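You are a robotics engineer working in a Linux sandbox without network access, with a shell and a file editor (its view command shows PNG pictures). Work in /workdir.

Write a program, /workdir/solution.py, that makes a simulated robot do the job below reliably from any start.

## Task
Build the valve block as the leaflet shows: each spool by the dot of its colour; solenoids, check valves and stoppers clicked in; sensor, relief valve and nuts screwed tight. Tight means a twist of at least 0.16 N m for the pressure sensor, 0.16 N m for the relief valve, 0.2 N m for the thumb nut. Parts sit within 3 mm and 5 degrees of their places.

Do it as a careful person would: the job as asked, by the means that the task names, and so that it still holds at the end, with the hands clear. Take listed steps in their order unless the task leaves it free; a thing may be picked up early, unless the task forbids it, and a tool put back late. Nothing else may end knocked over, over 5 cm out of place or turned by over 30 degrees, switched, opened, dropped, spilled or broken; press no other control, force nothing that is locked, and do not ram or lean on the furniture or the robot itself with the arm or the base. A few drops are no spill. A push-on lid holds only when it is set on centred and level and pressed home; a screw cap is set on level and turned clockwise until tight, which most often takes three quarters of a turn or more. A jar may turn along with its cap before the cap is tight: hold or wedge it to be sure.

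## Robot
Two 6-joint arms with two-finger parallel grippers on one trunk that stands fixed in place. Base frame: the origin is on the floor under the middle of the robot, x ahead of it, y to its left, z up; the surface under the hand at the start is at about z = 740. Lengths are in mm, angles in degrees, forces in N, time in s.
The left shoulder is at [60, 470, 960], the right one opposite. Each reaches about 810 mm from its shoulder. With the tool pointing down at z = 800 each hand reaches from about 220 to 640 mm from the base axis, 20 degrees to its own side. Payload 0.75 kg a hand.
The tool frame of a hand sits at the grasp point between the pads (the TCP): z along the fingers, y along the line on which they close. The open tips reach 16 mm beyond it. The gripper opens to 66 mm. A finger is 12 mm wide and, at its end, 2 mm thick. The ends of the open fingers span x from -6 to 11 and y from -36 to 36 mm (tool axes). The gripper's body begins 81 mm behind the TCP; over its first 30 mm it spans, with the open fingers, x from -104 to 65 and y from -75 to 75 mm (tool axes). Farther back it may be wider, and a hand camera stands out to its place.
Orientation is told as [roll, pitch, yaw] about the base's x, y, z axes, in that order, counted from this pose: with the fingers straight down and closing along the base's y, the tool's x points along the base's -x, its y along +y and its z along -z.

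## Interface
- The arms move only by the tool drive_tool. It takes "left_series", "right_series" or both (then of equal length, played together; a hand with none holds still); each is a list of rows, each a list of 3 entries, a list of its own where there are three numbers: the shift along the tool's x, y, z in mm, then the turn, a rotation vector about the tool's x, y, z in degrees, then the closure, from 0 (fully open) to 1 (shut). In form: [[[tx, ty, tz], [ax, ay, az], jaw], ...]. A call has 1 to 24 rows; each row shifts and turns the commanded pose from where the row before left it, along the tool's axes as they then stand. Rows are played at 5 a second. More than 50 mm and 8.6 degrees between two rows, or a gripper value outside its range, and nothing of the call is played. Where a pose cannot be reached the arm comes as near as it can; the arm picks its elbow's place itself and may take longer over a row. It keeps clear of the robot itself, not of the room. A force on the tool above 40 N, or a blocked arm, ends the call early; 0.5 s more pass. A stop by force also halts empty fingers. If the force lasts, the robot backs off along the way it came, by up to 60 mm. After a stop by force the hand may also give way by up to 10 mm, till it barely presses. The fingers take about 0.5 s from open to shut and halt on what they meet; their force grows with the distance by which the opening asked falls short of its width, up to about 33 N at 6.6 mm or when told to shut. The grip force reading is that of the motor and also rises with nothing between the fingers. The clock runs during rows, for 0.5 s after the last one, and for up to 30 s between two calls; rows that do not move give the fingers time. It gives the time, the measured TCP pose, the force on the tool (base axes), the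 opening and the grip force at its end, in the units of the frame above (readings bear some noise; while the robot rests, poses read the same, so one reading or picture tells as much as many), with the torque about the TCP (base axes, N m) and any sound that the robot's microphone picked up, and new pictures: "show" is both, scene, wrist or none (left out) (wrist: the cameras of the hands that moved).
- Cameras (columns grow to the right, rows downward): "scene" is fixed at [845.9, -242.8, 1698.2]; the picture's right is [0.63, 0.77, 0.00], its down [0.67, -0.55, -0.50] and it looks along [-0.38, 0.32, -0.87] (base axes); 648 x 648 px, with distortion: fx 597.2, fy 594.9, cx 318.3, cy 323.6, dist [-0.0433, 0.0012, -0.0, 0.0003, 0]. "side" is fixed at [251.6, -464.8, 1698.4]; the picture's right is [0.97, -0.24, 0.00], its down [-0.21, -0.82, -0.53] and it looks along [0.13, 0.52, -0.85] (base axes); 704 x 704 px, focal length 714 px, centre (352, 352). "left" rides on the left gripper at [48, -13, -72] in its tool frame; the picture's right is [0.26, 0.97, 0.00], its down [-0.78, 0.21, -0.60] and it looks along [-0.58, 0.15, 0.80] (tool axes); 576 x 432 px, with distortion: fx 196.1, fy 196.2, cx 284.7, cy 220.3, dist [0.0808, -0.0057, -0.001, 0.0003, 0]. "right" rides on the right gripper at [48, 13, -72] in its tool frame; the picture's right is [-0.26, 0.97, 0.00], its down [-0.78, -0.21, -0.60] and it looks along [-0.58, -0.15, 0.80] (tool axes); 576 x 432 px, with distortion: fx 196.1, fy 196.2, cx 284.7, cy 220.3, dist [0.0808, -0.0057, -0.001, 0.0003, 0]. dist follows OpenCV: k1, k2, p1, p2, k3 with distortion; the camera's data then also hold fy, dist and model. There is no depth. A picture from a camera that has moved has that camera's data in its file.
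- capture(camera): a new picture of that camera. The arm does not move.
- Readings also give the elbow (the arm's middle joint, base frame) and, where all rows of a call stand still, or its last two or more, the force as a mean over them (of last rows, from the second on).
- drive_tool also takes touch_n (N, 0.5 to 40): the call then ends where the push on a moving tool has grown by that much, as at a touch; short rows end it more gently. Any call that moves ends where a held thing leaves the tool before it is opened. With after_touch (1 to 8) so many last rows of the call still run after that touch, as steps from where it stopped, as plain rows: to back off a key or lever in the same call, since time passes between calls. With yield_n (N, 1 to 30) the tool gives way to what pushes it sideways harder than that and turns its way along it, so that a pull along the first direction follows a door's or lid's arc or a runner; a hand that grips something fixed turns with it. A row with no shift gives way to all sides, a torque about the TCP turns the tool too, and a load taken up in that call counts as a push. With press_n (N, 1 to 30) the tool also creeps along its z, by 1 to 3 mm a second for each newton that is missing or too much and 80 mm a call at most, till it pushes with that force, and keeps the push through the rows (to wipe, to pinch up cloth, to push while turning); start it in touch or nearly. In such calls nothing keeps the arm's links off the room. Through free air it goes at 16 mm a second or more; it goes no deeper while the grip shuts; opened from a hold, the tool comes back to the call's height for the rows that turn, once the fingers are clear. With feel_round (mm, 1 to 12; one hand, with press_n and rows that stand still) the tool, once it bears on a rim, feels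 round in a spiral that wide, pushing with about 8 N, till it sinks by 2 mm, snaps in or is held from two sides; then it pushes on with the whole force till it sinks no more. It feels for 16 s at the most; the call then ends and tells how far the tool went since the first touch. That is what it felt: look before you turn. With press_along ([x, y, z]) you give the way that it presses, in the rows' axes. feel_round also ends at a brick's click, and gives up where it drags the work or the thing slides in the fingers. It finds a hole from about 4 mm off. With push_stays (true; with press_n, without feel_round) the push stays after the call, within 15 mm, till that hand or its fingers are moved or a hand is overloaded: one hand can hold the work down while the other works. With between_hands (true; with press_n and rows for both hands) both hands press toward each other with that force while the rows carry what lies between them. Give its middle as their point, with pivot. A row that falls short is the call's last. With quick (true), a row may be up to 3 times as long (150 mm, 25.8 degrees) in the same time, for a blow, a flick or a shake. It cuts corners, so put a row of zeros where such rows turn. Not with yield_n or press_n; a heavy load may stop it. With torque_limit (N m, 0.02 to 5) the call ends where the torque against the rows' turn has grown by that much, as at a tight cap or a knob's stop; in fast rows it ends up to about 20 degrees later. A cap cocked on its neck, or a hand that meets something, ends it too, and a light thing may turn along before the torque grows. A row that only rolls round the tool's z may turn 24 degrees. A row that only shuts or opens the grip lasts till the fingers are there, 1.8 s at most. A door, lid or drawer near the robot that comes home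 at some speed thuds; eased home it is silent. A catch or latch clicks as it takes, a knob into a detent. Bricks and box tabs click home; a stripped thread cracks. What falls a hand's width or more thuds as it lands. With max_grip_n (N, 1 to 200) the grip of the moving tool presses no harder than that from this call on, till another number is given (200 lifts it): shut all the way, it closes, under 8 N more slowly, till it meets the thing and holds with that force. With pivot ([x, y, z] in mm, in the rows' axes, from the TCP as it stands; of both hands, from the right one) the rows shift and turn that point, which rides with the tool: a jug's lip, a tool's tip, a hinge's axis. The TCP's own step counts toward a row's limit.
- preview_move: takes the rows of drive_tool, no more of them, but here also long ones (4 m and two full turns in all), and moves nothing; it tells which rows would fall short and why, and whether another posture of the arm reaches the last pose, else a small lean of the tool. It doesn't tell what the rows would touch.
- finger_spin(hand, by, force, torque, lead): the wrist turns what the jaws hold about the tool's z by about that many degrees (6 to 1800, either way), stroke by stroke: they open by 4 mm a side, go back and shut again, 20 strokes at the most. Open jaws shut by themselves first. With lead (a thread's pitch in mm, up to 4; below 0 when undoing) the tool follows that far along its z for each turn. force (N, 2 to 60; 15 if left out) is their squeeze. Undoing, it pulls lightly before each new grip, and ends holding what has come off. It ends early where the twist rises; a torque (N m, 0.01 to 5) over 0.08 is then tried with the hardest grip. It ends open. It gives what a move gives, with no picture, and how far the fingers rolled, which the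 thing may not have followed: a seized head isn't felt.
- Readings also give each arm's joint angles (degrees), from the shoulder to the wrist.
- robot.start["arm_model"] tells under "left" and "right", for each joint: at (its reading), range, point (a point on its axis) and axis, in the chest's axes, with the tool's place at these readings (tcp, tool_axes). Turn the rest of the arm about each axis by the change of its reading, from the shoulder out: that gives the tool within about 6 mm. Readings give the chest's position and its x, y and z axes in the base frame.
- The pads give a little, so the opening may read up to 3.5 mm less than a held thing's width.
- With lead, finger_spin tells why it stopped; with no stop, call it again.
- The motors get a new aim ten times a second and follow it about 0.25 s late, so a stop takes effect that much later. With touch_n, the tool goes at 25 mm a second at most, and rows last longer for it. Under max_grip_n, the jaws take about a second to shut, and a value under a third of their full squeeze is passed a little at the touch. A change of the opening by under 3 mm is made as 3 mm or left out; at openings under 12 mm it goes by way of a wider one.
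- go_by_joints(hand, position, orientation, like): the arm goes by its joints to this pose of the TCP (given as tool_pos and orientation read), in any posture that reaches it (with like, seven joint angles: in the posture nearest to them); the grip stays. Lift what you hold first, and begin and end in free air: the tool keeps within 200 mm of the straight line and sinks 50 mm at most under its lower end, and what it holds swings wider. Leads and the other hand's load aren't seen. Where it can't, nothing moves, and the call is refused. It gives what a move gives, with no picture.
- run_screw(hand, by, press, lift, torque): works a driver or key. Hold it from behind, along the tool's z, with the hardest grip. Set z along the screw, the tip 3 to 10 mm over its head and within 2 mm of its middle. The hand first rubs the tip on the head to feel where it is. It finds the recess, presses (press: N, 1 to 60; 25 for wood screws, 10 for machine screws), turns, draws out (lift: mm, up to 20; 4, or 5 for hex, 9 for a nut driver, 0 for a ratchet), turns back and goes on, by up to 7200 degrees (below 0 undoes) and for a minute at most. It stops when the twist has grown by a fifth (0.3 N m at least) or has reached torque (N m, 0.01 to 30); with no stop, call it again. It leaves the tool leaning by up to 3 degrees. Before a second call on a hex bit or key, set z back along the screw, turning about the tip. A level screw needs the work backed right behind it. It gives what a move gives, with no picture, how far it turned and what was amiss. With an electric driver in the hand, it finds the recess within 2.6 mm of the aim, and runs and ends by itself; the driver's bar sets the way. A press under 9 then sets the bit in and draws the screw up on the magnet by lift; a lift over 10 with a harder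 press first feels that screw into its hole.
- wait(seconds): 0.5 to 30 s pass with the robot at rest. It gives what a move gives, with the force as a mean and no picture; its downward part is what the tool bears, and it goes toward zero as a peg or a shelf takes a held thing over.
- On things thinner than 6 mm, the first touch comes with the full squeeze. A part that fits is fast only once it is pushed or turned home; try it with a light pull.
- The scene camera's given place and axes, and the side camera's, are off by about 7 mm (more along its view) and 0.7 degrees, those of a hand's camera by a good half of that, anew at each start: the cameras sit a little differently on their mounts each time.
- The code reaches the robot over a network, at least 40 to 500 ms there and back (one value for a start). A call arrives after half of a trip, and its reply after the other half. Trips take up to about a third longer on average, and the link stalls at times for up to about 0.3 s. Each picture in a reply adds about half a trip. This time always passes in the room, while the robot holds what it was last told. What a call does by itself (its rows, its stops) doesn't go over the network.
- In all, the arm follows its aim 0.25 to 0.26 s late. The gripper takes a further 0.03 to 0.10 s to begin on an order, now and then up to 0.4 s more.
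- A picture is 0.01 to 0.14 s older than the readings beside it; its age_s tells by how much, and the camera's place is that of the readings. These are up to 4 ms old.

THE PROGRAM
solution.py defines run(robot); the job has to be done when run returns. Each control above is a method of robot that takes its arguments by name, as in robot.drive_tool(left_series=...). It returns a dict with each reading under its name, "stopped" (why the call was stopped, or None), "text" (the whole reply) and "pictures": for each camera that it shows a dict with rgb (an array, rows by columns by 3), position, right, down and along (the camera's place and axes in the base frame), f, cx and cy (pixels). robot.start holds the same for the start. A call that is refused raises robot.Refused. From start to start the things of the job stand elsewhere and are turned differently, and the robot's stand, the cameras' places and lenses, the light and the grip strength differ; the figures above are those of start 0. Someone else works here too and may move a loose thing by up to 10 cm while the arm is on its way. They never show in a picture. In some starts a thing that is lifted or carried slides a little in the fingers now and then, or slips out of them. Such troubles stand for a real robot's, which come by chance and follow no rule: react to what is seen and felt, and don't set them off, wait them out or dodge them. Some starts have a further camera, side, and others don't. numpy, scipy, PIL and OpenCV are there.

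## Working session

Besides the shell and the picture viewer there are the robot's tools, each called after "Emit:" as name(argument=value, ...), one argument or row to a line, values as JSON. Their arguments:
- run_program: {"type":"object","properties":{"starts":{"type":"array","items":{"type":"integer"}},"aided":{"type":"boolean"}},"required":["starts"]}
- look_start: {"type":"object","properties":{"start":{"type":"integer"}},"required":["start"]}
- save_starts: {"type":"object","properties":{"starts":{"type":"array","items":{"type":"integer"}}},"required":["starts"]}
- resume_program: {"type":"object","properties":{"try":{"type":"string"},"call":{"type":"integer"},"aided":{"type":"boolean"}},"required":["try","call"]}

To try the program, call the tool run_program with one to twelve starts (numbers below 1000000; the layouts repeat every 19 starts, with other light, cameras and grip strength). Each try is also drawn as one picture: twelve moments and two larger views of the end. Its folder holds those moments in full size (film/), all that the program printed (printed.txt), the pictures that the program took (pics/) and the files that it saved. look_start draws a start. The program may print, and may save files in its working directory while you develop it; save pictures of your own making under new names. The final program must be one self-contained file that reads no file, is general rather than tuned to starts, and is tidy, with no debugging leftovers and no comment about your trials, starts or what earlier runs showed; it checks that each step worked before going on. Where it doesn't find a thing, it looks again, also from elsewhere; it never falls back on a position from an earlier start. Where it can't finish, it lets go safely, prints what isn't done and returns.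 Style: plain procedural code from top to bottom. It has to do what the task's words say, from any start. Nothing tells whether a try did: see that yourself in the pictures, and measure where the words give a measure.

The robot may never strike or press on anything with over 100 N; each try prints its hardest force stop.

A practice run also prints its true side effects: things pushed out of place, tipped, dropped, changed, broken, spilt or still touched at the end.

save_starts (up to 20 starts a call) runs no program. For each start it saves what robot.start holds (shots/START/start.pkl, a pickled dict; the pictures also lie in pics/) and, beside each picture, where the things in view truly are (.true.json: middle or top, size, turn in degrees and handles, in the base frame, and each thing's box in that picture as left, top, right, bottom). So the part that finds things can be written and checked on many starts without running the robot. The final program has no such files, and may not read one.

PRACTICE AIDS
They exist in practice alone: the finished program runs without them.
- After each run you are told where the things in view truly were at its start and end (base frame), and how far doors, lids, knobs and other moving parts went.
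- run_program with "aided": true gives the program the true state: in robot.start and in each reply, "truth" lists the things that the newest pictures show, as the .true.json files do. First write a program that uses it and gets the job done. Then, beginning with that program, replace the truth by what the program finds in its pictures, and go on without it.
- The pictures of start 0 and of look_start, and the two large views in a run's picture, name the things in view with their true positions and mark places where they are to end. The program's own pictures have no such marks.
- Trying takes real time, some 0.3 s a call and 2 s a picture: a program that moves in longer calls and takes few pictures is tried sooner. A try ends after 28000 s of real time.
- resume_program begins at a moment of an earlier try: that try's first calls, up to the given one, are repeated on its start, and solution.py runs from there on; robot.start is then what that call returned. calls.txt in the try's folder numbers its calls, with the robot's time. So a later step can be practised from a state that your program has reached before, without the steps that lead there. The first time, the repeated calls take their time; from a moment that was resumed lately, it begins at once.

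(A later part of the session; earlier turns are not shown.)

```bash
cd /workdir && cat src/20_motion.py src/30_fixtures.py
```

```text
# ---------------------------------------------------------------- moving

class Trouble(Exception):
    """A step did not go as planned."""


def take_readings(reply):
    for hand, arm in ARM.items():
        if hand + "_joint angles" not in reply:
            continue
        read = np.delete(np.array(reply[hand + "_joint angles"], float), 2)
        roll, pitch, yaw = reply[hand + "_orientation"]
        axes = about(2, yaw) @ about(1, pitch) @ about(0, roll) @ TOOL_DOWN
        solved = posture(hand, np.array(reply[hand + "_tool_pos"], float), axes)
        arm["read"] = (read + solved) / 2 if np.abs(solved - read).max() < 0.4 else read
        arm["width"] = float(reply[hand + "_width"])
        arm["force"] = np.array(reply[hand + "_wrist_force"], float)
        arm["torque"] = np.array(reply[hand + "_wrist_torque"], float)
    STATE["time"] = reply.get("time", STATE.get("time", 0.0))
    if any(word in str(reply.get("heard")) for word in ("snap", "click")):
        STATE["click"] = STATE["time"]
    return reply


def call(control, **arguments):
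    try:
        return take_readings(getattr(STATE["robot"], control)(**arguments))
    except STATE["robot"].Refused as refusal:
        raise Trouble("the robot refused a call: %s" % refusal)


def joints_now(hand):
    return ARM[hand]["read"] + ARM[hand]["error"][:6]


def pose_now(hand):
    return tool_pose(hand, joints_now(hand))


def closure(opening):
    return float(np.clip(1 - opening / FULL_OPENING, 0, 1))


def still_rows(hand, count):
    return [[[0.0, 0.0, 0.0], [0.0, 0.0, 0.0], ARM[hand]["jaw"]]] * count


def rows_through(hand, orders, pace):
    """Rows that lead the commanded pose through joint orders. They are rounded as the robot rounds them."""
    rows, last = [], ARM[hand]["order"]
    p, axes = tool_pose(hand, last)
    for order in orders:
        share = np.linspace(0, 1, 25)
        places, frames_on_way = tool_pose(hand, last + share[:, None] * (order - last))
        steps = np.maximum(np.linalg.norm(np.diff(places, axis=0), axis=1) / 46,
                           np.linalg.norm(turn_vector(back(frames_on_way[:-1]) @ frames_on_way[1:]), axis=1) / 7.9) / pace
        gone = np.append(0, np.cumsum(steps + 1e-9))
        share = np.interp(np.linspace(0, gone[-1], int(gone[-1]) + 2)[1:], gone, share)
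        for place, frame in zip(*tool_pose(hand, last + share[:, None] * (order - last))):
            shift, twist = (axes.T @ (place - p)).round(1), turn_vector(axes.T @ frame).round(2)
            rows.append([shift.tolist(), twist.tolist(), ARM[hand]["jaw"]])
            p, axes = p + axes @ shift, axes @ turn(twist)
        last = order
    exact = posture(hand, p, axes)
    ARM[hand]["order"] = exact if np.abs(exact - last).max() < 0.5 else last.copy()
    return rows


def play(hand, orders, rest=0, show="none", pause=0, **options):
    """Drives through joint orders, with some rows at rest before and after them. Ends at the first stop."""
    rows = still_rows(hand, pause) + rows_through(hand, orders, 3 if options.get("quick") else 1) + still_rows(hand, rest)
    for first in range(0, len(rows), 24):
        last = first + 24 >= len(rows)
        reply = call("drive_tool", **{hand + "_series": rows[first:first + 24]}, show=show if last else "none", **options)
        if reply["stopped"] or "short by" in reply["text"]:
            set_order(hand)
            return {**reply, "stopped": reply["stopped"] or "out of reach"}
    return reply


def set_order(hand):
    """Orders the arm outright to where it is, so that the commanded pose is known again."""
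    order = ARM[hand]["read"] - sag(hand, joints_now(hand))
    for order in (order, np.clip(order, JOINT_LOW + 1, JOINT_HIGH - 1), ARM[hand]["read"]):
        p, axes = tool_pose(hand, order)
        p, angles = p.round(1), Rotation.from_matrix(axes @ TOOL_DOWN).as_euler("xyz", degrees=True).round(1)
        exact = posture(hand, p, Rotation.from_euler("xyz", angles, degrees=True).as_matrix() @ TOOL_DOWN)
        try:
            call("go_by_joints", hand=hand, position=p.tolist(), orientation=angles.tolist(), like=np.insert(order, 2, 0).tolist())
        except Trouble:
            continue
        ARM[hand]["order"] = exact if np.abs(exact - order).max() < 1 else order
        break
    ARM[hand].update(aim=joints_now(hand), way=np.zeros(6))


def set_opening(hand, opening, rows=2, **options):
    ARM[hand]["jaw"] = closure(opening)
    return play(hand, [], rows, **options)


def levers(hand, q):
    """Metres by which the elbow, the wrist and the hand's end (over the wrist) sink for a turn of each joint by one radian."""
    elbow, wrist, p, _ = (a[..., 2] for a in arm_points(hand, q + np.vstack([np.zeros(6), np.eye(6) * 0.01])))
    heights = np.stack([elbow, wrist, p - wrist], 1)
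    return (heights[0] - heights[1:]) / np.radians(0.01) / 1000


def sag(hand, q, push=0.0):
    """How far the joints stand from their orders under the arm's weight, while the fingertips push down with so many newtons."""
    lever = levers(hand, q)
    return (SAG * lever).sum(1) - COMPLIANCE * push * (lever @ [0, 1, 1.045])


def steer(hand, path, rest=0, push=0.0, **options):
    """Follows postures. Each joint's order makes up for its sag and runs ahead by what friction holds it back."""
    arm, orders = ARM[hand], []
    arm["way"] = arm["way"] * (np.abs(np.array(path) - arm["aim"]).max(0) > 0.06)
    for q, force in zip(path, np.broadcast_to(push, len(path))):
        moves = ((q - arm["aim"]) * arm["way"] > 0) | (np.abs(q - arm["aim"]) > 0.06)
        arm["way"] = np.where(moves, np.sign(q - arm["aim"]), arm["way"])
        arm["aim"] = np.where(moves, q, arm["aim"])
        friction = arm["friction"] + SAG_FRICTION * np.abs(sag(hand, q))
        orders.append(arm["aim"] - arm["error"][:6] - sag(hand, q, force) + arm["way"] * friction - arm["trim"])
    return play(hand, orders, rest, **options)


def relax(hand, **options):
    """Takes the strain off the arm where it stands."""
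    ARM[hand].update(aim=joints_now(hand), way=np.zeros(6), trim=np.zeros(6))
    return steer(hand, [joints_now(hand)], **options)


def postures(hand, p, axes):
    path = posture(hand, p, axes)
    if np.isnan(path).any():
        raise Trouble("the way leads out of reach")
    return path


def home_in(hand, p, axes, point, tolerance, above=UP):
    """Comes down to a tool pose with every joint under way, up to three times, till a point of the tool hits its place."""
    arm, heights = ARM[hand], np.array([16.0, 8.5, 3.5, 1.0, 0.0])
    path = postures(hand, p + above * heights[:, None], axes)
    way = np.where(path[-1] - path[-3] < -1e-3, -1.0, 1.0)
    path -= way * np.maximum([0.7, 0.7, 0.7, 1.2, 1.2, 1.2] - (path[-1] - path[0]) * way, 0) * heights[:, None] / heights[0]
    for attempt, gain in enumerate((0.9, 0.6, 0.0)):
        steer(hand, path[[2, 0, 0, 1, 2, 3, 4] if attempt else [0, 0, 1, 2, 3, 4]])
        now, off = pose_now(hand), np.clip(joints_now(hand) - arm["aim"], -0.8, 0.8)
        if attempt == 0:
            arm["friction"] = np.clip(arm["friction"] - 0.1 * off * way, FRICTION - 0.15, FRICTION + 0.2)
        if np.linalg.norm((now[0] + now[1] @ point - p - axes @ point) * [1, 1, 0.3]) < tolerance * (1 + 0.3 * attempt):
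            break
        arm["trim"] = arm["trim"] + gain * off


def held_points(hand):
    held = ARM[hand]["held"]
    return np.zeros((0, 3)) if held is None else hull_points(held)[::4]


def route(hand, goal, maps):
    """The corners of the roomiest way to a posture over everything in the maps."""
    start, best = joints_now(hand), (-np.inf, None)
    extra = np.vstack([finger_points(max(ARM[hand]["width"], FULL_OPENING * (1 - ARM[hand]["jaw"])))[:, ::3].reshape(-1, 3), held_points(hand)])
    for lift in (0, 5, 10, 16, 24, 34):
        raised = [np.maximum(q - [0, lift, 0, 0, 0, 0], np.minimum(q, JOINT_LOW + 3)) for q in (start, goal)]
        corners = [start] + raised * (lift > 0) + [goal]
        path = np.vstack([np.linspace(a, b, int(np.abs(b - a).max() / 2.5) + 3)[1:] for a, b in zip(corners, corners[1:])])
        places = tool_pose(hand, path)[0]
        from_ends = np.minimum(*(np.linalg.norm(places - tool_pose(hand, q)[0], axis=1) for q in (start, goal)))
        room = (arm_clearance(hand, maps, path, extra) - np.minimum(0.4 * from_ends, MARGINS[-1])).min()
        if room > best[0]:
            best = (room, corners[1:])
        if room >= 0:
            break
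    return best[1]


def travel(hand, goal, maps, rest=0, show="none"):
    """Goes to a posture through free air."""
    ARM[hand]["trim"] = np.zeros(6)
    reply = steer(hand, route(hand, goal, maps), rest, show=show)
    if reply["stopped"] == "out of reach":
        reply = steer(hand, route(hand, goal, maps), rest, show=show)
    if reply["stopped"]:
        withdraw(hand, 30)
        raise Trouble("the arm was stopped on its way: " + str(reply["stopped"]))
    return reply


# ---------------------------------------------------------------- pictures

def make_view(picture, camera):
    """A picture with its camera's data, placed by the present calibration."""
    u, _, v = np.linalg.svd(np.array([picture["right"], picture["down"], picture["along"]], float).T)
    view = {"camera": camera, "rgb": np.ascontiguousarray(picture["rgb"]),
            "f": np.array([picture["f"], picture.get("fy", picture["f"])], float),
            "centre": np.array([picture["cx"], picture["cy"]], float),
            "dist": np.array(picture.get("dist", np.zeros(5)), float),
            "told": (np.array(picture["position"], float), u @ v),
            "read": {hand: arm["read"].copy() for hand, arm in ARM.items()},
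            "width": {hand: arm["width"] for hand, arm in ARM.items()}}
    place_view(view)
    return view


def place_view(view):
    camera = view["camera"]
    if camera in SIDE:
        view["p"], view["axes"] = camera_pose(camera, view["read"][camera], ARM[camera]["error"])
    else:
        error = STATE["camera error"][camera]
        view["p"], view["axes"] = view["told"][0] + error[:3], turn(error[3:]) @ view["told"][1]
    view["hidden"] = hidden_pixels(view)
    view.pop("evidence", None)


def outline(view, points, widen=0):
    """A mask of the pixels that the convex body round some points covers."""
    mask = np.zeros(view["rgb"].shape[:2], np.uint8)
    c = (points - view["p"]) @ view["axes"]
    uv = pixels(view, c[c[:, 2] > 0.3 * np.linalg.norm(c, axis=1)])
    if len(uv) > 2:
        hull = cv2.convexHull(uv.round().astype(np.int32))
        cv2.fillConvexPoly(mask, hull, 1)
        if widen:
            cv2.polylines(mask, [hull], True, 1, 2 * widen)
    return mask


def hidden_pixels(view):
    """The pixels that show the robot itself."""
    hidden = 0
    for hand, arm in ARM.items():
        elbow, wrist, p, axes = arm_points(hand, view["read"][hand] + arm["error"][:6])
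        for finger in finger_points(view["width"][hand]):
            for piece in (finger[finger[:, 2] > -65], finger[finger[:, 2] < -40] + [4, 0, 3]):
                hidden = hidden | outline(view, p + piece @ axes.T, 3 if arm["calibrated"] else 14)
        if hand == view["camera"]:
            hidden[int(len(hidden) * RAIL_IN_PICTURE):] = 1
        else:
            hidden = hidden | outline(view, p + body_points(hand) @ axes.T, 3)
            ball = np.vstack([ring(8), UP, -UP]) * 50
            for ends in ((STATE["shoulder"][hand], elbow), (elbow, wrist)):
                hidden = hidden | outline(view, np.vstack([end + ball for end in ends]))
    return hidden


def unseen(view, uv):
    return sample(view["hidden"], uv, 1) > 0


# ---------------------------------------------------------------- fixtures and calibration

def mark_points(name, count, scale=1.0, extra=0.0):
    marks = FIXTURES[name]["marks"]
    return (marks * [1, 1, 0])[:, None] + ring(count)[None] * (marks[:, 2] * scale + extra)[:, None, None]


def log_green(view):
    return np.log(cv2.GaussianBlur(view["rgb"][..., 1].astype(np.float32), (0, 0), 0.7) + 10)


def find_fixture(view, name, likely=None):
    """Looks over the whole bench for a fixture's pattern of marks, most of all near a likely place. Gives the match and its pose."""
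    step, z = 2.0, TABLE_Z + FIXTURES[name]["top"]
    xs, ys = np.arange(150, 900, step), np.arange(-800, 800, step)
    grid = np.stack(np.meshgrid(xs, ys, [z], indexing="ij"), -1)[:, :, 0]
    uv = project(view, grid)
    flat = sample(log_green(view), uv)
    pale = sample(cv2.GaussianBlur(view["rgb"].min(2), (0, 0), 0.7), uv).astype(np.float32)
    pale = np.clip(pale / np.percentile(np.append(pale[pale > 0], 1), 97), 0, 0.8)
    contrast = {}
    for radius in np.unique(FIXTURES[name]["marks"][:, 2].round()):
        around = np.zeros((21, 21), np.uint8)
        around[tuple((10 + ring(12)[:, :2].T * (radius + 4) / step).round().astype(int))] = 1
        inside = cv2.GaussianBlur(flat, (0, 0), radius / step / 3)
        level = np.clip(cv2.erode(flat, around) - inside, 0, 0.35) * cv2.erode(pale, around) ** 2
        contrast[radius] = cv2.dilate(level, np.ones((3, 3))) / (0.35 * 0.64)
    best = (-1.0, None)
    favour = 1.0 if likely is None else np.where(np.linalg.norm(grid[..., :2] - likely[:2], axis=-1) < 25, 1.0, 0.4)
    corners = np.array([[1, 1], [1, -1], [-1, 1], [-1, -1]]) * (np.array(FIXTURES[name]["half"]) - 6)
    for yaw in np.arange(-30, 31, 2.0):
        total, face = 0, 0
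        for mark in FIXTURES[name]["marks"]:
            shift = np.round(about(2, yaw)[:2, :2] @ mark[:2] / step).astype(int)
            total = total + np.roll(contrast[mark[2].round()], -shift, (0, 1))
        for corner in corners:
            face = face + np.roll(pale, -np.round(about(2, yaw)[:2, :2] @ corner / step).astype(int), (0, 1)) / 3.2
        total = cv2.GaussianBlur(total * face ** 2, (0, 0), 0.8) * favour / len(FIXTURES[name]["marks"])
        at = np.unravel_index(total.argmax(), total.shape)
        if total[at] > best[0]:
            best = (float(total[at]), np.append(grid[at], yaw))
    return best


def catch_fixture(view, name, degrees):
    """Turns and shifts a view's camera until the fixture's marks fall on dark spots of the picture."""
    image, marks = log_green(view), len(FIXTURES[name]["marks"])
    points = np.concatenate([mark_points(name, 4, 0.5), mark_points(name, 8, 1.0, 3.0)], 1)
    c = (on_fixture(name, points).reshape(-1, 3) - view["p"]) @ view["axes"]

    def score(x):
        uv = pixels(view, (c - x[:, None, 3:]) @ turn(x[:, :3])).reshape(len(x), marks, 12, 2)
        value, out = sample(image, uv), unseen(view, uv).any(2)
        step = np.sort(value[..., 4:], 2)[..., :4].mean(2) - value[..., :4].mean(2)
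        return (np.clip(step, -0.1, 0.4) * ~out).sum(1)

    pans, rolls = np.arange(-degrees, degrees + 0.1, 1.0), np.arange(-2, 3) * degrees / 3.5
    x = np.stack(np.meshgrid(pans, pans, rolls, [0], [0], [0]), -1).reshape(-1, 6)
    x = x[np.argsort(-score(x))[:12]]
    random = np.random.default_rng(0)
    distance = np.linalg.norm(c, axis=1).mean()
    for size in (1.0, 1.0, 0.7, 0.7, 0.5, 0.5, 0.3, 0.2):
        jump = random.normal(size=(len(x), 30, 6)) * [0.6, 0.6, 1.2, 5, 5, 5] * size
        jump[..., :2] += np.degrees(jump[..., [4, 3]] * [1, -1] / distance)
        jump[:, 0] = 0
        tried = x[:, None] + jump
        scores = score(tried.reshape(-1, 6)).reshape(len(x), -1)
        x = tried[np.arange(len(x)), scores.argmax(1)]
    x = x[scores.max(1).argmax()]
    return view["p"] + view["axes"] @ x[3:], view["axes"] @ turn(x[:3])


def mark_edges(view, name, reach):
    """Points on the rims of a fixture's marks, each with the edge found near it and the rim's normal there."""
    points = on_fixture(name, mark_points(name, 24))
    uv = project(view, points)
    along = np.roll(uv, -1, 1) - np.roll(uv, 1, 1)
    normal = unit(along[..., ::-1] * [1, -1])
    normal *= np.sign(((uv - uv.mean(1, keepdims=True)) * normal).sum(-1, keepdims=True))
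    offsets = np.arange(-reach - 1, reach + 1.01, 0.25)
    line = uv[:, :, None] + normal[:, :, None] * offsets[:, None]
    green = sample(view["rgb"][..., 1].astype(np.float32), line)
    slope = ndimage.gaussian_filter1d(green, 2.5, axis=2, order=1)[..., 4:-4]
    k = slope.argmax(2)
    inner = np.clip(k, 1, slope.shape[2] - 2)
    a, b, c = (np.take_along_axis(slope, (inner + d)[..., None], 2)[..., 0] for d in (-1, 0, 1))
    offset = offsets[inner + 4] + 0.125 * (a - c) / np.minimum(a - 2 * b + c, -1e-6)
    outer = green[..., -3:].mean(2)
    good = ((k == inner) & (b > 0.012 * outer) & ~unseen(view, line).any(2)
            & (np.linalg.norm(along, axis=2).min(1, keepdims=True) > 0.7))
    if good.any():
        good &= outer > 0.55 * np.percentile(outer[good], 75)
    return points[good], (uv + normal * offset[..., None])[good], normal[good], np.nonzero(good)[0]


def fit_fixture(view, name, start, spread, reaches):
    """The camera pose that puts a fixture's marks on their edges in the picture, with its certainty."""
    trial = dict(view)
    trial["p"], trial["axes"] = start
    prior, x = np.diag(1 / np.repeat(spread, 3) ** 2), np.zeros(6)
    for reach in reaches:
        points, found, normal, mark = mark_edges(trial, name, reach)
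        if len(points) < 30:
            return None
        for _ in range(3):
            tried = x + np.vstack([np.zeros(6), np.eye(6) * 0.01])
            c = (points - start[0] - tried[:, None, :3]) @ (turn(tried[:, 3:]) @ start[1])
            miss = ((pixels(view, c) - found) * normal).sum(2)
            slope = (miss[1:] - miss[0]).T / 0.01
            weight = 1 / (1 + (miss[0] / (0.25 * reach)) ** 2)
            information = slope.T @ (slope * weight[:, None])
            x = x - np.linalg.solve(information + prior, slope.T @ (weight * miss[0]) + prior @ x)
        trial["p"], trial["axes"] = start[0] + x[:3], turn(x[3:]) @ start[1]
    hits = np.bincount(mark[np.abs(miss[0]) < 0.6], minlength=len(FIXTURES[name]["marks"]))
    return {"p": trial["p"], "axes": trial["axes"], "information": information, "marks": int((hits >= 13).sum()),
            "points": int(hits.sum())}


def sight(view, name, degrees):
    """Measures a view against a fixture and keeps that for the calibration. Tells whether it worked."""
    if degrees > 2:
        fit = fit_fixture(view, name, catch_fixture(view, name, degrees), (30.0, 8.0), (4, 3, 2, 2))
    else:
        fit = fit_fixture(view, name, (view["p"], view["axes"]), (4.0, 1.5), (4, 3, 2, 2))
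    if fit is None or fit["marks"] < (7 if name == "block" else 4):
        return False
    pose, frame = STATE["fixture"][name], about(2, STATE["fixture"][name][3])
    scatter = np.linalg.inv(fit["information"] + np.eye(6) * 1e-4) * 1.5 + np.diag(np.repeat([0.25, 0.06], 3) ** 2)
    STATE["sightings"].append({"camera": view["camera"], "read": view["read"].get(view["camera"]), "told": view["told"], "fixture": name,
                               "p": frame.T @ (fit["p"] - pose[:3]), "axes": frame.T @ fit["axes"],
                               "weight": np.linalg.cholesky(np.linalg.inv(scatter)).T})
    return True


def calibrate():
    """Fits the arms' joint and camera errors and the fixtures' places to all sightings."""
    cameras, names = list(STATE["camera error"]), list(STATE["fixture"])
    x = np.concatenate([ARM[hand]["error"] for hand in SIDE] + [STATE["camera error"][c] for c in cameras]
                       + [STATE["fixture"][n] for n in names])
    first = 24 + 6 * len(cameras)
    spread = np.concatenate([[1.5, 1.0, 1.0, 4, 3, 4, 5, 5, 5, 0.4, 0.4, 0.4]] * 2
                            + [[8, 8, 10, 0.7, 0.7, 0.7]] * len(cameras) + [[200, 200, 1.0, 20]] * len(names))
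    expected = np.append(np.zeros(first), x[first:])
    expected[first + 2::4] = [TABLE_Z + FIXTURES[n]["top"] for n in names]

    def misses(x):
        out = []
        for seen in STATE["sightings"]:
            if seen["camera"] in SIDE:
                at = 12 * list(SIDE).index(seen["camera"])
                p, axes = camera_pose(seen["camera"], seen["read"], x[:, at:at + 12])
            else:
                at = 24 + 6 * cameras.index(seen["camera"])
                p, axes = seen["told"][0] + x[:, at:at + 3], turn(x[:, at + 3:at + 6]) @ seen["told"][1]
            pose = x[:, first + 4 * names.index(seen["fixture"]):][:, :4]
            frame = about(2, pose[:, 3])
            miss = np.hstack([p - pose[:, :3] - apply(frame, seen["p"]), turn_vector(axes @ back(frame @ seen["axes"]))])
            out.append(miss @ seen["weight"].T)
        return np.stack(out, 1)

    for scale in (1e3, 30, 10, 5, 4, 4):
        miss = misses(x + np.vstack([np.zeros(len(x)), np.eye(len(x)) * 0.01]))
        slope = (miss[1:] - miss[0]).reshape(len(x), -1).T / 0.01
        weight = np.repeat(1 / (1 + (miss[0] ** 2).sum(1) / scale ** 2), 6)
        information = slope.T @ (slope * weight[:, None]) + np.diag(spread ** -2.0)
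        x = x - np.linalg.solve(information, slope.T @ (weight * miss[0].ravel()) + (x - expected) / spread ** 2)
    for k, hand in enumerate(SIDE):
        ARM[hand]["error"] = x[12 * k:12 * k + 12].copy()
    for k, camera in enumerate(cameras):
        STATE["camera error"][camera] = x[24 + 6 * k:30 + 6 * k].copy()
    for k, name in enumerate(names):
        STATE["fixture"][name] = x[first + 4 * k:first + 4 * k + 4].copy()
    return np.linalg.norm(miss[0], axis=1)


def begin(robot):
    start = robot.start
    STATE.clear()
    STATE.update({"robot": robot, "fixture": {}, "sightings": [], "gain": {}, "lens": {}, "loose": [], "fitted": [], "click": -1.0,
                  "counts": dict(COUNTS), "last seen": {}, "looks": [], "failed": {}, "searches": 0,
                  "random": np.random.default_rng(0),
                  "camera error": {camera: np.zeros(6) for camera in start["pictures"] if camera not in SIDE},
                  "shoulder": {hand: np.array([0.0, 0.0, start["chest position"][2]]) + start["arm_model"][hand]["point"][1]
                               for hand in SIDE}})
    for hand in SIDE:
        ARM[hand] = {"error": np.zeros(12), "jaw": 0.0, "held": None, "calibrated": False, "friction": FRICTION.copy(), "trim": np.zeros(6)}
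    take_readings(start)
    for arm in ARM.values():
        arm.update(order=arm["read"].copy(), aim=arm["read"].copy(), way=np.zeros(6))
```

```bash
cd /workdir && cat src/35_bench.py && sed -n 1,230p src/40_parts.py
```

```text
# ---------------------------------------------------------------- colours and the bench

def bench_grid(step):
    block = STATE["fixture"]["block"]
    xs, ys = np.arange(block[0] - 320, block[0] + 480, step), np.arange(block[1] - 800, block[1] + 800, step)
    return np.stack(np.meshgrid(xs, ys, [TABLE_Z], indexing="ij"), -1)[:, :, 0]


def balance_colours(views):
    """Finds each camera's colour gains from the mat round the block."""
    grid = bench_grid(12).reshape(-1, 3)
    grid = grid[(np.abs(grid[:, :2] - STATE["fixture"]["block"][:2]) < [200, 550]).all(1)]
    for camera in {view["camera"] for view in views}:
        seen = []
        for view in views:
            if view["camera"] == camera:
                uv = project(view, grid)
                seen.append(sample(view["rgb"], uv[in_picture(view, uv, 2) & ~unseen(view, uv)]) + 1.0)
        seen = np.concatenate(seen + [MAT_RGB[None]])
        green = seen[:, 1] / np.maximum(seen[:, 0], 0.9 * seen[:, 2]) * (seen[:, 1] > 50)
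        STATE["gain"][camera] = MAT_RGB / np.median(seen[green >= np.percentile(green, 95) - 0.07], 0)


def likelihoods(view):
    """Log likelihood of each pixel under each colour."""
    if "colour table" not in STATE:
        red, blue, level = np.meshgrid(np.arange(80) * 0.03 - 0.9, np.arange(90) * 0.03 - 1.6, np.arange(32) * 0.1 + 2.5,
                                       indexing="ij")
        STATE["colour table"] = np.array([
            10 * (-np.log(su * sw * (high - low)) - 4 * np.log(1 + (((red - u) / su) ** 2 + ((blue - w) / sw) ** 2) / 6)
                  - 3 * np.log(1 + ((level - np.clip(level, low, high)) / 0.2) ** 2)).ravel()
            for u, su, w, sw, low, high in COLOURS.values()]).round().astype(np.int16)
        STATE["colour table"][CLASSES.index("hole")] = STATE["colour table"][-2:].max(0)
    smooth = cv2.GaussianBlur(view["rgb"].astype(np.float32), (0, 0), 0.6)
    r, g, b = cv2.split(cv2.log(smooth * STATE["gain"][view["camera"]].astype(np.float32) + 10))
    code = ((np.clip((r - g + 0.915) / 0.03, 0, 79).astype(np.int32) * 90 + np.clip((b - g + 1.615) / 0.03, 0, 89).astype(np.int32)) * 32
            + np.clip((np.maximum(np.maximum(r, g), b) - 2.45) / 0.1, 0, 31).astype(np.int32))
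    return STATE["colour table"].take(code, 1)


def box_points(pose, half):
    edge = np.linspace(-1, 1, 7)
    rim = np.array([(x, y, 0) for x in edge for y in edge if max(abs(x), abs(y)) == 1]) * np.append(half, 0)
    top = pose[:3] + rim @ about(2, pose[3]).T
    return np.vstack([top, top * [1, 1, 0] + UP * TABLE_Z])


def leaflet_points(pose, local):
    return np.append(pose[..., :2], pose[..., :1] * 0 + TABLE_Z, -1)[..., None, :] + local @ back(about(2, pose[..., 2]))


def fixture_depth(view):
    """How far each pixel's line of sight runs till it meets the table or a fixture."""
    height, width = view["rgb"].shape[:2]
    ways = rays(view, np.stack(np.meshgrid(np.arange(0.5, width, 2), np.arange(0.5, height, 2)), -1)).astype(np.float32)
    depth = (TABLE_Z - view["p"][2]) / np.minimum(ways[..., 2], -0.01)
    for pose, half, _ in fixed_boxes():
        covered, frame = outline(view, box_points(pose, half), 3)[::2, ::2] > 0, about(2, pose[3])
        sides = np.array([[-half[0], -half[1], -200], [half[0], half[1], 0]]) - (view["p"] - pose[:3]) @ frame
        meets = sides[:, None] / (ways[covered] @ frame + 1e-9)
        entry = meets.min(0).max(1)
        depth[covered] = np.where((entry > 0) & (entry < meets.max(0).min(1)), np.minimum(depth[covered], entry), depth[covered])
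    return cv2.resize(depth.astype(np.float32), (width, height), interpolation=0)


def evidence(view):
    """For each colour, how much more a pixel looks like it than like the bare scene there: -100 to 100."""
    if "evidence" not in view:
        like = likelihoods(view)
        coarse = np.stack(np.meshgrid(*(np.arange(0, size, 4.0) + 1.5 for size in like.shape[:0:-1])), -1)
        spot = on_level(view, coarse, TABLE_Z)[..., :2]
        low, high = STATE["bench"]
        bench = cv2.resize(((spot > low) & (spot < high)).all(-1).astype(np.uint8), like.shape[:0:-1], interpolation=0)
        if "leaflet" in STATE:
            corners = np.array([(x, y * LEAFLET_HALF, z) for y in np.linspace(-1, 1, 7)
                                for x, z in ((0, 0), (LEAFLET_LEAN / 2, LEAFLET_HEIGHT / 2), (LEAFLET_LEAN, LEAFLET_HEIGHT), (LEAFLET_DEPTH, 0))])
            bench[outline(view, leaflet_points(STATE["leaflet"], corners), 4) > 0] = 0
        front = on_fixture("block", [(x, y, z) for y in (-85, -30, 30, 85) for x, z in ((-48, -15), (-48, -45), (-64, -45))])
        ground = {"tray": 1 - bench, "steel": 1 - bench, "black": 1 - bench, "red": 0 * bench, "blue": 0 * bench}
        for pose, half, colour in fixed_boxes():
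            covered = outline(view, box_points(pose, half), 2)
            for name in {"tray": ("tray",), "steel": ("steel", "black", "tray"), "black": ("black",)}[colour]:
                ground[name] = ground[name] | covered
        for y in BORE_Y:
            covered = outline(view, on_fixture("block", ring(8) * 6 + [DOT_X, y, 0]), 2)
            ground["red"], ground["blue"] = ground["red"] | covered, ground["blue"] | covered
        bare = np.maximum(like[0], -40)
        for name, covered in ground.items():
            bare = np.where(covered, np.maximum(bare, like[CLASSES.index(name)]), bare)
        rival = np.maximum(like.max(0) - 25, bare)
        view["evidence"] = np.clip(3 * (like - rival), -100, 100).astype(np.int8)
        view["depth"] = fixture_depth(view)
        view["bench"] = bench & ~outline(view, front, 2) if view["p"][0] < front[:, 0].max() else bench
    return view["evidence"]


def mat_pixels(view):
    """1 where a pixel looks like the mat, -1 where it doesn't, 0 where the robot hides it."""
    like = likelihoods(view)
    return np.where(view["hidden"], 0, np.sign(like[0] - like[1:].max(0))).astype(np.float32)


def find_bench(views):
    """Finds the mat's extent, the cells where it was seen bare, and the leaflet's stand."""
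    grid, mats = bench_grid(6), [mat_pixels(view) for view in views]
    votes = np.array([sample(mat, project(view, grid)) * (rays(view, project(view, grid))[..., 2] < -0.35) for view, mat in zip(views, mats)])
    bare = (votes > 0.5).sum(0) > 0.3 * (votes < -0.5).sum(0)
    labels, _ = ndimage.label(ndimage.binary_opening(bare, np.ones((4, 4))))
    mat = labels == np.bincount(labels[labels > 0]).argmax()
    rows, columns = (np.nonzero(mat.sum(k) > 0.2 * mat.sum(k).max())[0] for k in (1, 0))
    STATE["bench"] = (grid[rows[0], columns[0], :2], grid[rows[-1], columns[-1], :2])

    across = np.linspace(-1, 1, 9) * (LEAFLET_HALF - 6)
    card = np.array([(h * LEAFLET_LEAN, y, h * LEAFLET_HEIGHT) for h in (0.02, 0.1, 0.5, 0.95) for y in across])
    round_it = np.array([(x, y, 0) for x in (-6, -25) for y in across]
                        + [(x, side * (LEAFLET_HALF + y), 0) for x in (3, 20) for y in (6, 20) for side in (1, -1)])
    sign = np.append(-np.ones(len(card)), np.ones(len(round_it)))

    def score(poses):
        points = leaflet_points(poses, np.vstack([card, round_it]))
        return sum(sample(mat, project(view, points)) @ sign for view, mat in zip(views, mats))

    block = STATE["fixture"]["block"]
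    poses = np.stack(np.meshgrid(block[0] + np.arange(110, 380, 22), block[1] + np.arange(-300, 301, 50), np.arange(-24, 25, 8)), -1)
    poses = poses.reshape(-1, 3)
    random = np.random.default_rng(0)
    for size in (1, 1, 0.5, 0.5, 0.25, 0.15):
        poses = poses[np.argsort(-score(poses))[:6]]
        poses = np.vstack([poses, (poses + random.normal(size=(25, 6, 3)) * [10, 25, 4] * size).reshape(-1, 3)])
    STATE["leaflet"] = poses[score(poses).argmax()]
    STATE["heights"] = height_map()


# ---------------------------------------------------------------- the shape of the parts

def stack(kind):
    """Lower ends, upper ends, radii and colours of a part's cylinders; heights count from its middle."""
    key = ("stack", kind)
    if key not in STATE:
        tops, radii, colours = zip(*SHAPES[kind]["stack"])
        tops = np.array(tops, float)
        STATE[key] = (np.append(0, tops[:-1]) - tops[-1] / 2, tops - tops[-1] / 2, np.array(radii, float),
                      np.array([CLASSES.index(colour) for colour in colours]))
    return STATE[key]


def half_length(kind):
    return SHAPES[kind]["stack"][-1][0] / 2


def frames(kind, p, axis, eye):
    """For parts seen from an eye: axes toward the eye (up for the strap), sideways and along, and the angle of view."""
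    toward = unit(eye - p) if kind != "strap" else UP
    along = (toward * axis).sum(-1, keepdims=True)
    front = unit(toward - along * axis + 1e-7 * cross(axis, np.array([0.3, 0.5, 0.8])))
    return np.stack([front, cross(axis, front), axis + 0 * front], -2), np.degrees(np.arccos(np.clip(along[..., 0], -1, 1)))


def cast_strap(part, origin, directions):
    frame = frames("strap", part["p"], part["axis"], None)[0]
    start, way = (origin - part["p"]) @ frame.T, directions @ frame.T + 1e-9
    distance = (np.linspace(-0.5, 0.5, 7) * STRAP_THICKNESS - start[..., :1]) / way[..., :1]
    side, along = (np.abs(start[..., k, None] + distance * way[..., k, None]) for k in (1, 2))
    solid = np.hypot(np.maximum(side - 4, 0), np.maximum(along - 97, 0)) < 11
    for y, radius in STRAP_HOLES:
        solid &= np.hypot(side, along - y) > radius
    distance = np.where(solid, distance, np.inf).min(-1)
    return distance, CLASSES.index("blue") * np.isfinite(distance)


def cast(part, origin, directions):
    """How far lines run till they meet a part (infinite if they don't), and the colour there (0 if they don't)."""
    if part["kind"] == "strap":
        return cast_strap(part, origin, directions)
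    low, high, radii, colours = stack(part["kind"])
    origin = origin - part["p"]
    height, rise = origin @ part["axis"], directions @ part["axis"] + 1e-9
    start, way = origin - height[..., None] * part["axis"], directions - rise[..., None] * part["axis"]
    speed = (way * way).sum(-1) + 1e-12
    nearest = -(start * way).sum(-1) / speed
    room = (radii ** 2 - ((start + nearest[..., None] * way) ** 2).sum(-1, keepdims=True)) / speed[..., None]
    chord = np.sqrt(np.maximum(room, 0))
    ends = [(end - height[..., None]) / rise[..., None] for end in (low, high)]
    entry = np.maximum(np.minimum(*ends), nearest[..., None] - chord)
    entry[(room <= 0) | (entry > np.minimum(np.maximum(*ends), nearest[..., None] + chord))] = np.inf
    distance, colour = entry.min(-1), colours[entry.argmin(-1)]
    met = np.isfinite(distance)
    gone = np.where(met, distance, 0)
    level, radius = height + gone * rise, np.linalg.norm(start + gone[..., None] * way, axis=-1)
    for end, hole in zip((low[0], high[-1]), SHAPES[part["kind"]]["holes"]):
        colour = np.where((np.abs(level - end) < 0.01) & (radius < hole), CLASSES.index("hole"), colour)
    return distance, colour * met


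def rims(kind):
    """Points on the sharp edges of a part, in its own frame, and the edges' directions there."""
    key = ("rims", kind)
    if key not in STATE:
        points, tangents = [], []
        if kind == "strap":
            circle = ring(20)[:, [2, 0, 1]]
            flat = [circle * radius + UP * y for y, radius in STRAP_HOLES] + [circle * 11 + np.sign(circle.round(6)) * [0, 4, 97]]
            flat += [np.array([(0, 15 * side, z) for z in np.arange(-90, 91, 7.5)]) for side in (1, -1)]
            ways = [cross(np.array([1.0, 0, 0]), circle)] * (len(flat) - 2) + [UP + 0 * flat[-1]] * 2
            points = [line + [x * STRAP_THICKNESS, 0, 0] for line in flat for x in (0.5, -0.5)]
            tangents = [way for way in ways for _ in range(2)]
        else:
            low, high, radii, _ = stack(kind)
            circles = {(round(z, 2), r) for ends in (low, high) for z, r in zip(ends, radii)}
            for z, r in sorted(circles | set(zip((low[0], high[-1]), SHAPES[kind]["holes"]))):
                circle = ring(2 * int(r * 1.2))
                points.append(circle * r + UP * z)
                tangents.append(cross(UP, circle))
        STATE[key] = np.concatenate(points), np.concatenate(tangents)
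    return STATE[key]


def hull_points(part):
    return part["p"] + rims(part["kind"])[0] @ frames(part["kind"], part["p"], part["axis"], part["p"] + UP)[0]


def template(kind):
    """Points spread over the face that a part shows from each angle of view, with their colours and the area of each."""
    key = ("template", kind)
    if key not in STATE:
        part, size, rows = {"kind": kind, "p": np.zeros(3), "axis": UP}, half_length(kind) + 10, []
        spread = (np.arange(2400)[:, None] * [0.7548777, 0.5698403] % 1 * 2 - 1) * [16, size]
        for angle in np.arange(0, 181, 10) if kind != "strap" else [90]:
            toward = about(1, angle) @ UP
            aims = spread @ np.array([[0, 1, 0], cross(toward, np.array([0.0, 1, 0]))])
            if kind == "strap":
                aims = aims[np.isfinite(cast({**part, "axis": np.array([1.0, 0, 0])}, aims[:, ::-1] + UP * 50, -UP)[0])]
                points, colour = aims + [STRAP_THICKNESS / 2, 0, 0], np.full(len(aims), CLASSES.index("blue"))
            else:
                distance, colour = cast(part, toward * 220, unit(aims - toward * 220))
                points = toward * 220 + unit(aims - toward * 220)[colour > 0] * distance[colour > 0, None]
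                colour = colour[colour > 0]
            take = np.arange(110) % len(points)
            rows.append((points[take], colour[take], 64 * size * len(points) / len(spread) / len(take)))
        STATE[key] = [np.array(column * (19 // len(rows))) for column in zip(*rows)]
    return STATE[key]


def part_edges(part, view):
    """Points on a part's outline and on the borders between its colours: place, pixel, normal, colours in and out."""
    frame = frames(part["kind"], part["p"], part["axis"], view["p"])[0]
    away = (view["p"] - part["p"]) @ frame[0]
    points, tangents = ([a] for a in rims(part["kind"]))
    for low, high, radius, _ in zip(*stack(part["kind"])):
        for side in (1, -1) if away > radius and part["kind"] != "strap" else ():
            z = np.arange(low + 1.2, high - 0.5, 2.5)[:, None]
            points.append(np.array([radius / away, side * np.sqrt(1 - (radius / away) ** 2), 0]) * radius + UP * z)
            tangents.append(UP + 0 * z)
    points, tangents = part["p"] + np.concatenate(points) @ frame, np.concatenate(tangents) @ frame
    line = points - view["p"]
    across = unit(cross(line, tangents))
    reach, colour = cast(part, view["p"], unit(line + np.array([-0.15, 0.15, -1.3, 1.3])[:, None, None] * across))
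    keep = ((reach[:2].min(0) > np.linalg.norm(line, axis=1) - 1.5) & (colour[0] != colour[1])
            & (colour[:2] == colour[2:]).all(0))
    flip = np.where((colour[:2] == CLASSES.index("hole")).any(0) & (colour[:2] > 0).all(0), colour[0] == CLASSES.index("hole"), reach[3] < reach[2])
    points, tangents, across, colour, flip = points[keep], tangents[keep], across[keep], colour[:2, keep], flip[keep]
    uv, ahead, beside = project(view, points + 0.1 * np.array([0 * across, tangents, np.where(flip[:, None], -across, across)]))
    normal = unit((ahead - uv)[:, ::-1] * [1, -1])
    normal *= np.sign(((beside - uv) * normal).sum(1, keepdims=True))
    return (points, uv, normal) + tuple(np.where(flip, colour[::-1], colour))


# ---------------------------------------------------------------- finding the parts

def pixel_index(view, uv):
    """Flat indices of the pixels nearest to places in a picture."""
    height, width = view["rgb"].shape[:2]
    return (np.minimum(np.maximum(uv[..., 1] + 0.5, 0), height - 1).astype(np.int32) * width
            + np.minimum(np.maximum(uv[..., 0] + 0.5, 0), width - 1).astype(np.int32))


def part_pixels(view, part):
    points = hull_points(part)
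    along = (points - part["p"]) @ part["axis"]
    if part["kind"] == "strap":
        return outline(view, points, 1)
    mask = 0
    for low, high, radius, _ in zip(*stack(part["kind"])):
        thin = np.linalg.norm(points - part["p"] - along[:, None] * part["axis"], axis=1) < radius + 0.1
        mask = mask | outline(view, points[thin & (along > low - 0.1) & (along < high + 0.1)], 1)
    return mask


def free_pixels(view, others):
    """The pixels that are taken neither by the robot nor by the other parts."""
    taken = view["hidden"].copy()
    taken[[0, -1]] = taken[:, [0, -1]] = 1
    for part in others:
        if in_picture(view, project(view, part["p"]), -150):
            taken |= part_pixels(view, part)
    view["free"] = taken == 0
    return view


def before_fixtures(view, points, index):
    """Tells for points at some pixels whether they lie in front of the table and the fixtures."""
    return ((points - view["p"].astype(np.float32)) ** 2).sum(-1) < (view["depth"].take(index) + 2.0) ** 2


def match(kind, p, axis, views):
    """For many poses of a part: the area that the views show in its colours, and the area that they could show.

    Something unknown may hide it in one view out of three or more.
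    """
    points, colours, areas = template(kind)
    shown, possible = [], 0
    for view in views:
        frame, angle = frames(kind, p, axis, view["p"])
        row = np.round(angle / 10).astype(int)
        world = (p[:, None] + points[row] @ frame).astype(np.float32)
        index = pixel_index(view, project(view, world))
        value = evidence(view).take(colours[row] * view["free"].size + index)
        free = view["free"].take(index) & before_fixtures(view, world, index)
        shiny = (colours == CLASSES.index("steel"))[row]
        weight = free * np.where(shiny, 0.4, 1.0) * areas[row, None]
        shown.append((weight * np.maximum(value, np.where(shiny, -50, -100))).sum(1) / 100)
        possible = possible + (weight * np.where(value == 0, 0.3, 1.0)).sum(1)
    return (np.sum(shown, 0) - 0.8 * np.minimum(np.min(shown, 0), 0) * (len(views) > 2)) / len(views), possible / len(views)


def gap_below(kind, p, axis):
    """How far parts in these poses float above the table and fixtures; negative where they sink into them."""
    if kind == "strap":
        under = p[:, None] + axis[:, None] * np.arange(-100, 101, 8.0)[:, None] - UP * STRAP_THICKNESS / 2
    else:
        low, high, radii, _ = stack(kind)
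        down = unit(axis * axis[:, 2:] - UP + [1e-6, 0, 0])
        along = np.linspace(low, high, 3).T
        under = p[:, None, None] + axis[:, None, None] * along[..., None] + down[:, None, None] * radii[:, None, None]
        under = under.reshape(len(p), -1, 3)
    return (under[..., 2] - height_at(STATE["heights"], under)).min(1)


def oddness(kind, p, axis):
    """How unlikely it is that parts rest in these poses, from 0 up."""
    gap = gap_below(kind, p, axis)
    pocket = (axis[:, 2] > 0.98) & (height_at(STATE["heights"], p) > TABLE_Z + 14)
    gap = np.where(pocket & (gap < 0), np.minimum(gap + 14, 0), gap)
    tilt = np.degrees(np.arccos(np.clip(np.abs(axis[:, 2]), 0, 1)))
    return (np.minimum(np.abs(gap) / 25, 1.5) + np.minimum(np.minimum(tilt, 90 - tilt) / 150, 0.1)
            + 0.05 * (axis[:, 2] < -0.5))


def best_views(views, p, count):
    """The views that show a place best."""
    around, rated = p + np.vstack([ring(4) * 9, UP * 8]), []
    for k, view in enumerate(views):
        uv = project(view, around)
        if in_picture(view, uv, 2).any():
            seen = (in_picture(view, uv, 2) & ~unseen(view, uv) & in_sight(STATE["heights"], around, view["p"])).mean()
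            if seen > 0.5:
                rated.append((view["camera"] not in SIDE, np.linalg.norm(view["p"] - p) / view["f"][0] / seen ** 3, k))
    good = [views[k] for _, coarse, k in sorted(rated) if coarse < 3.2][:count]
    return good[:2] + [view for view in good[2:] if view["camera"] in SIDE]


def climb(kind, p, axis, views, sizes):
    """Random search from the best of some poses of a part. Gives the part with its merit."""
```

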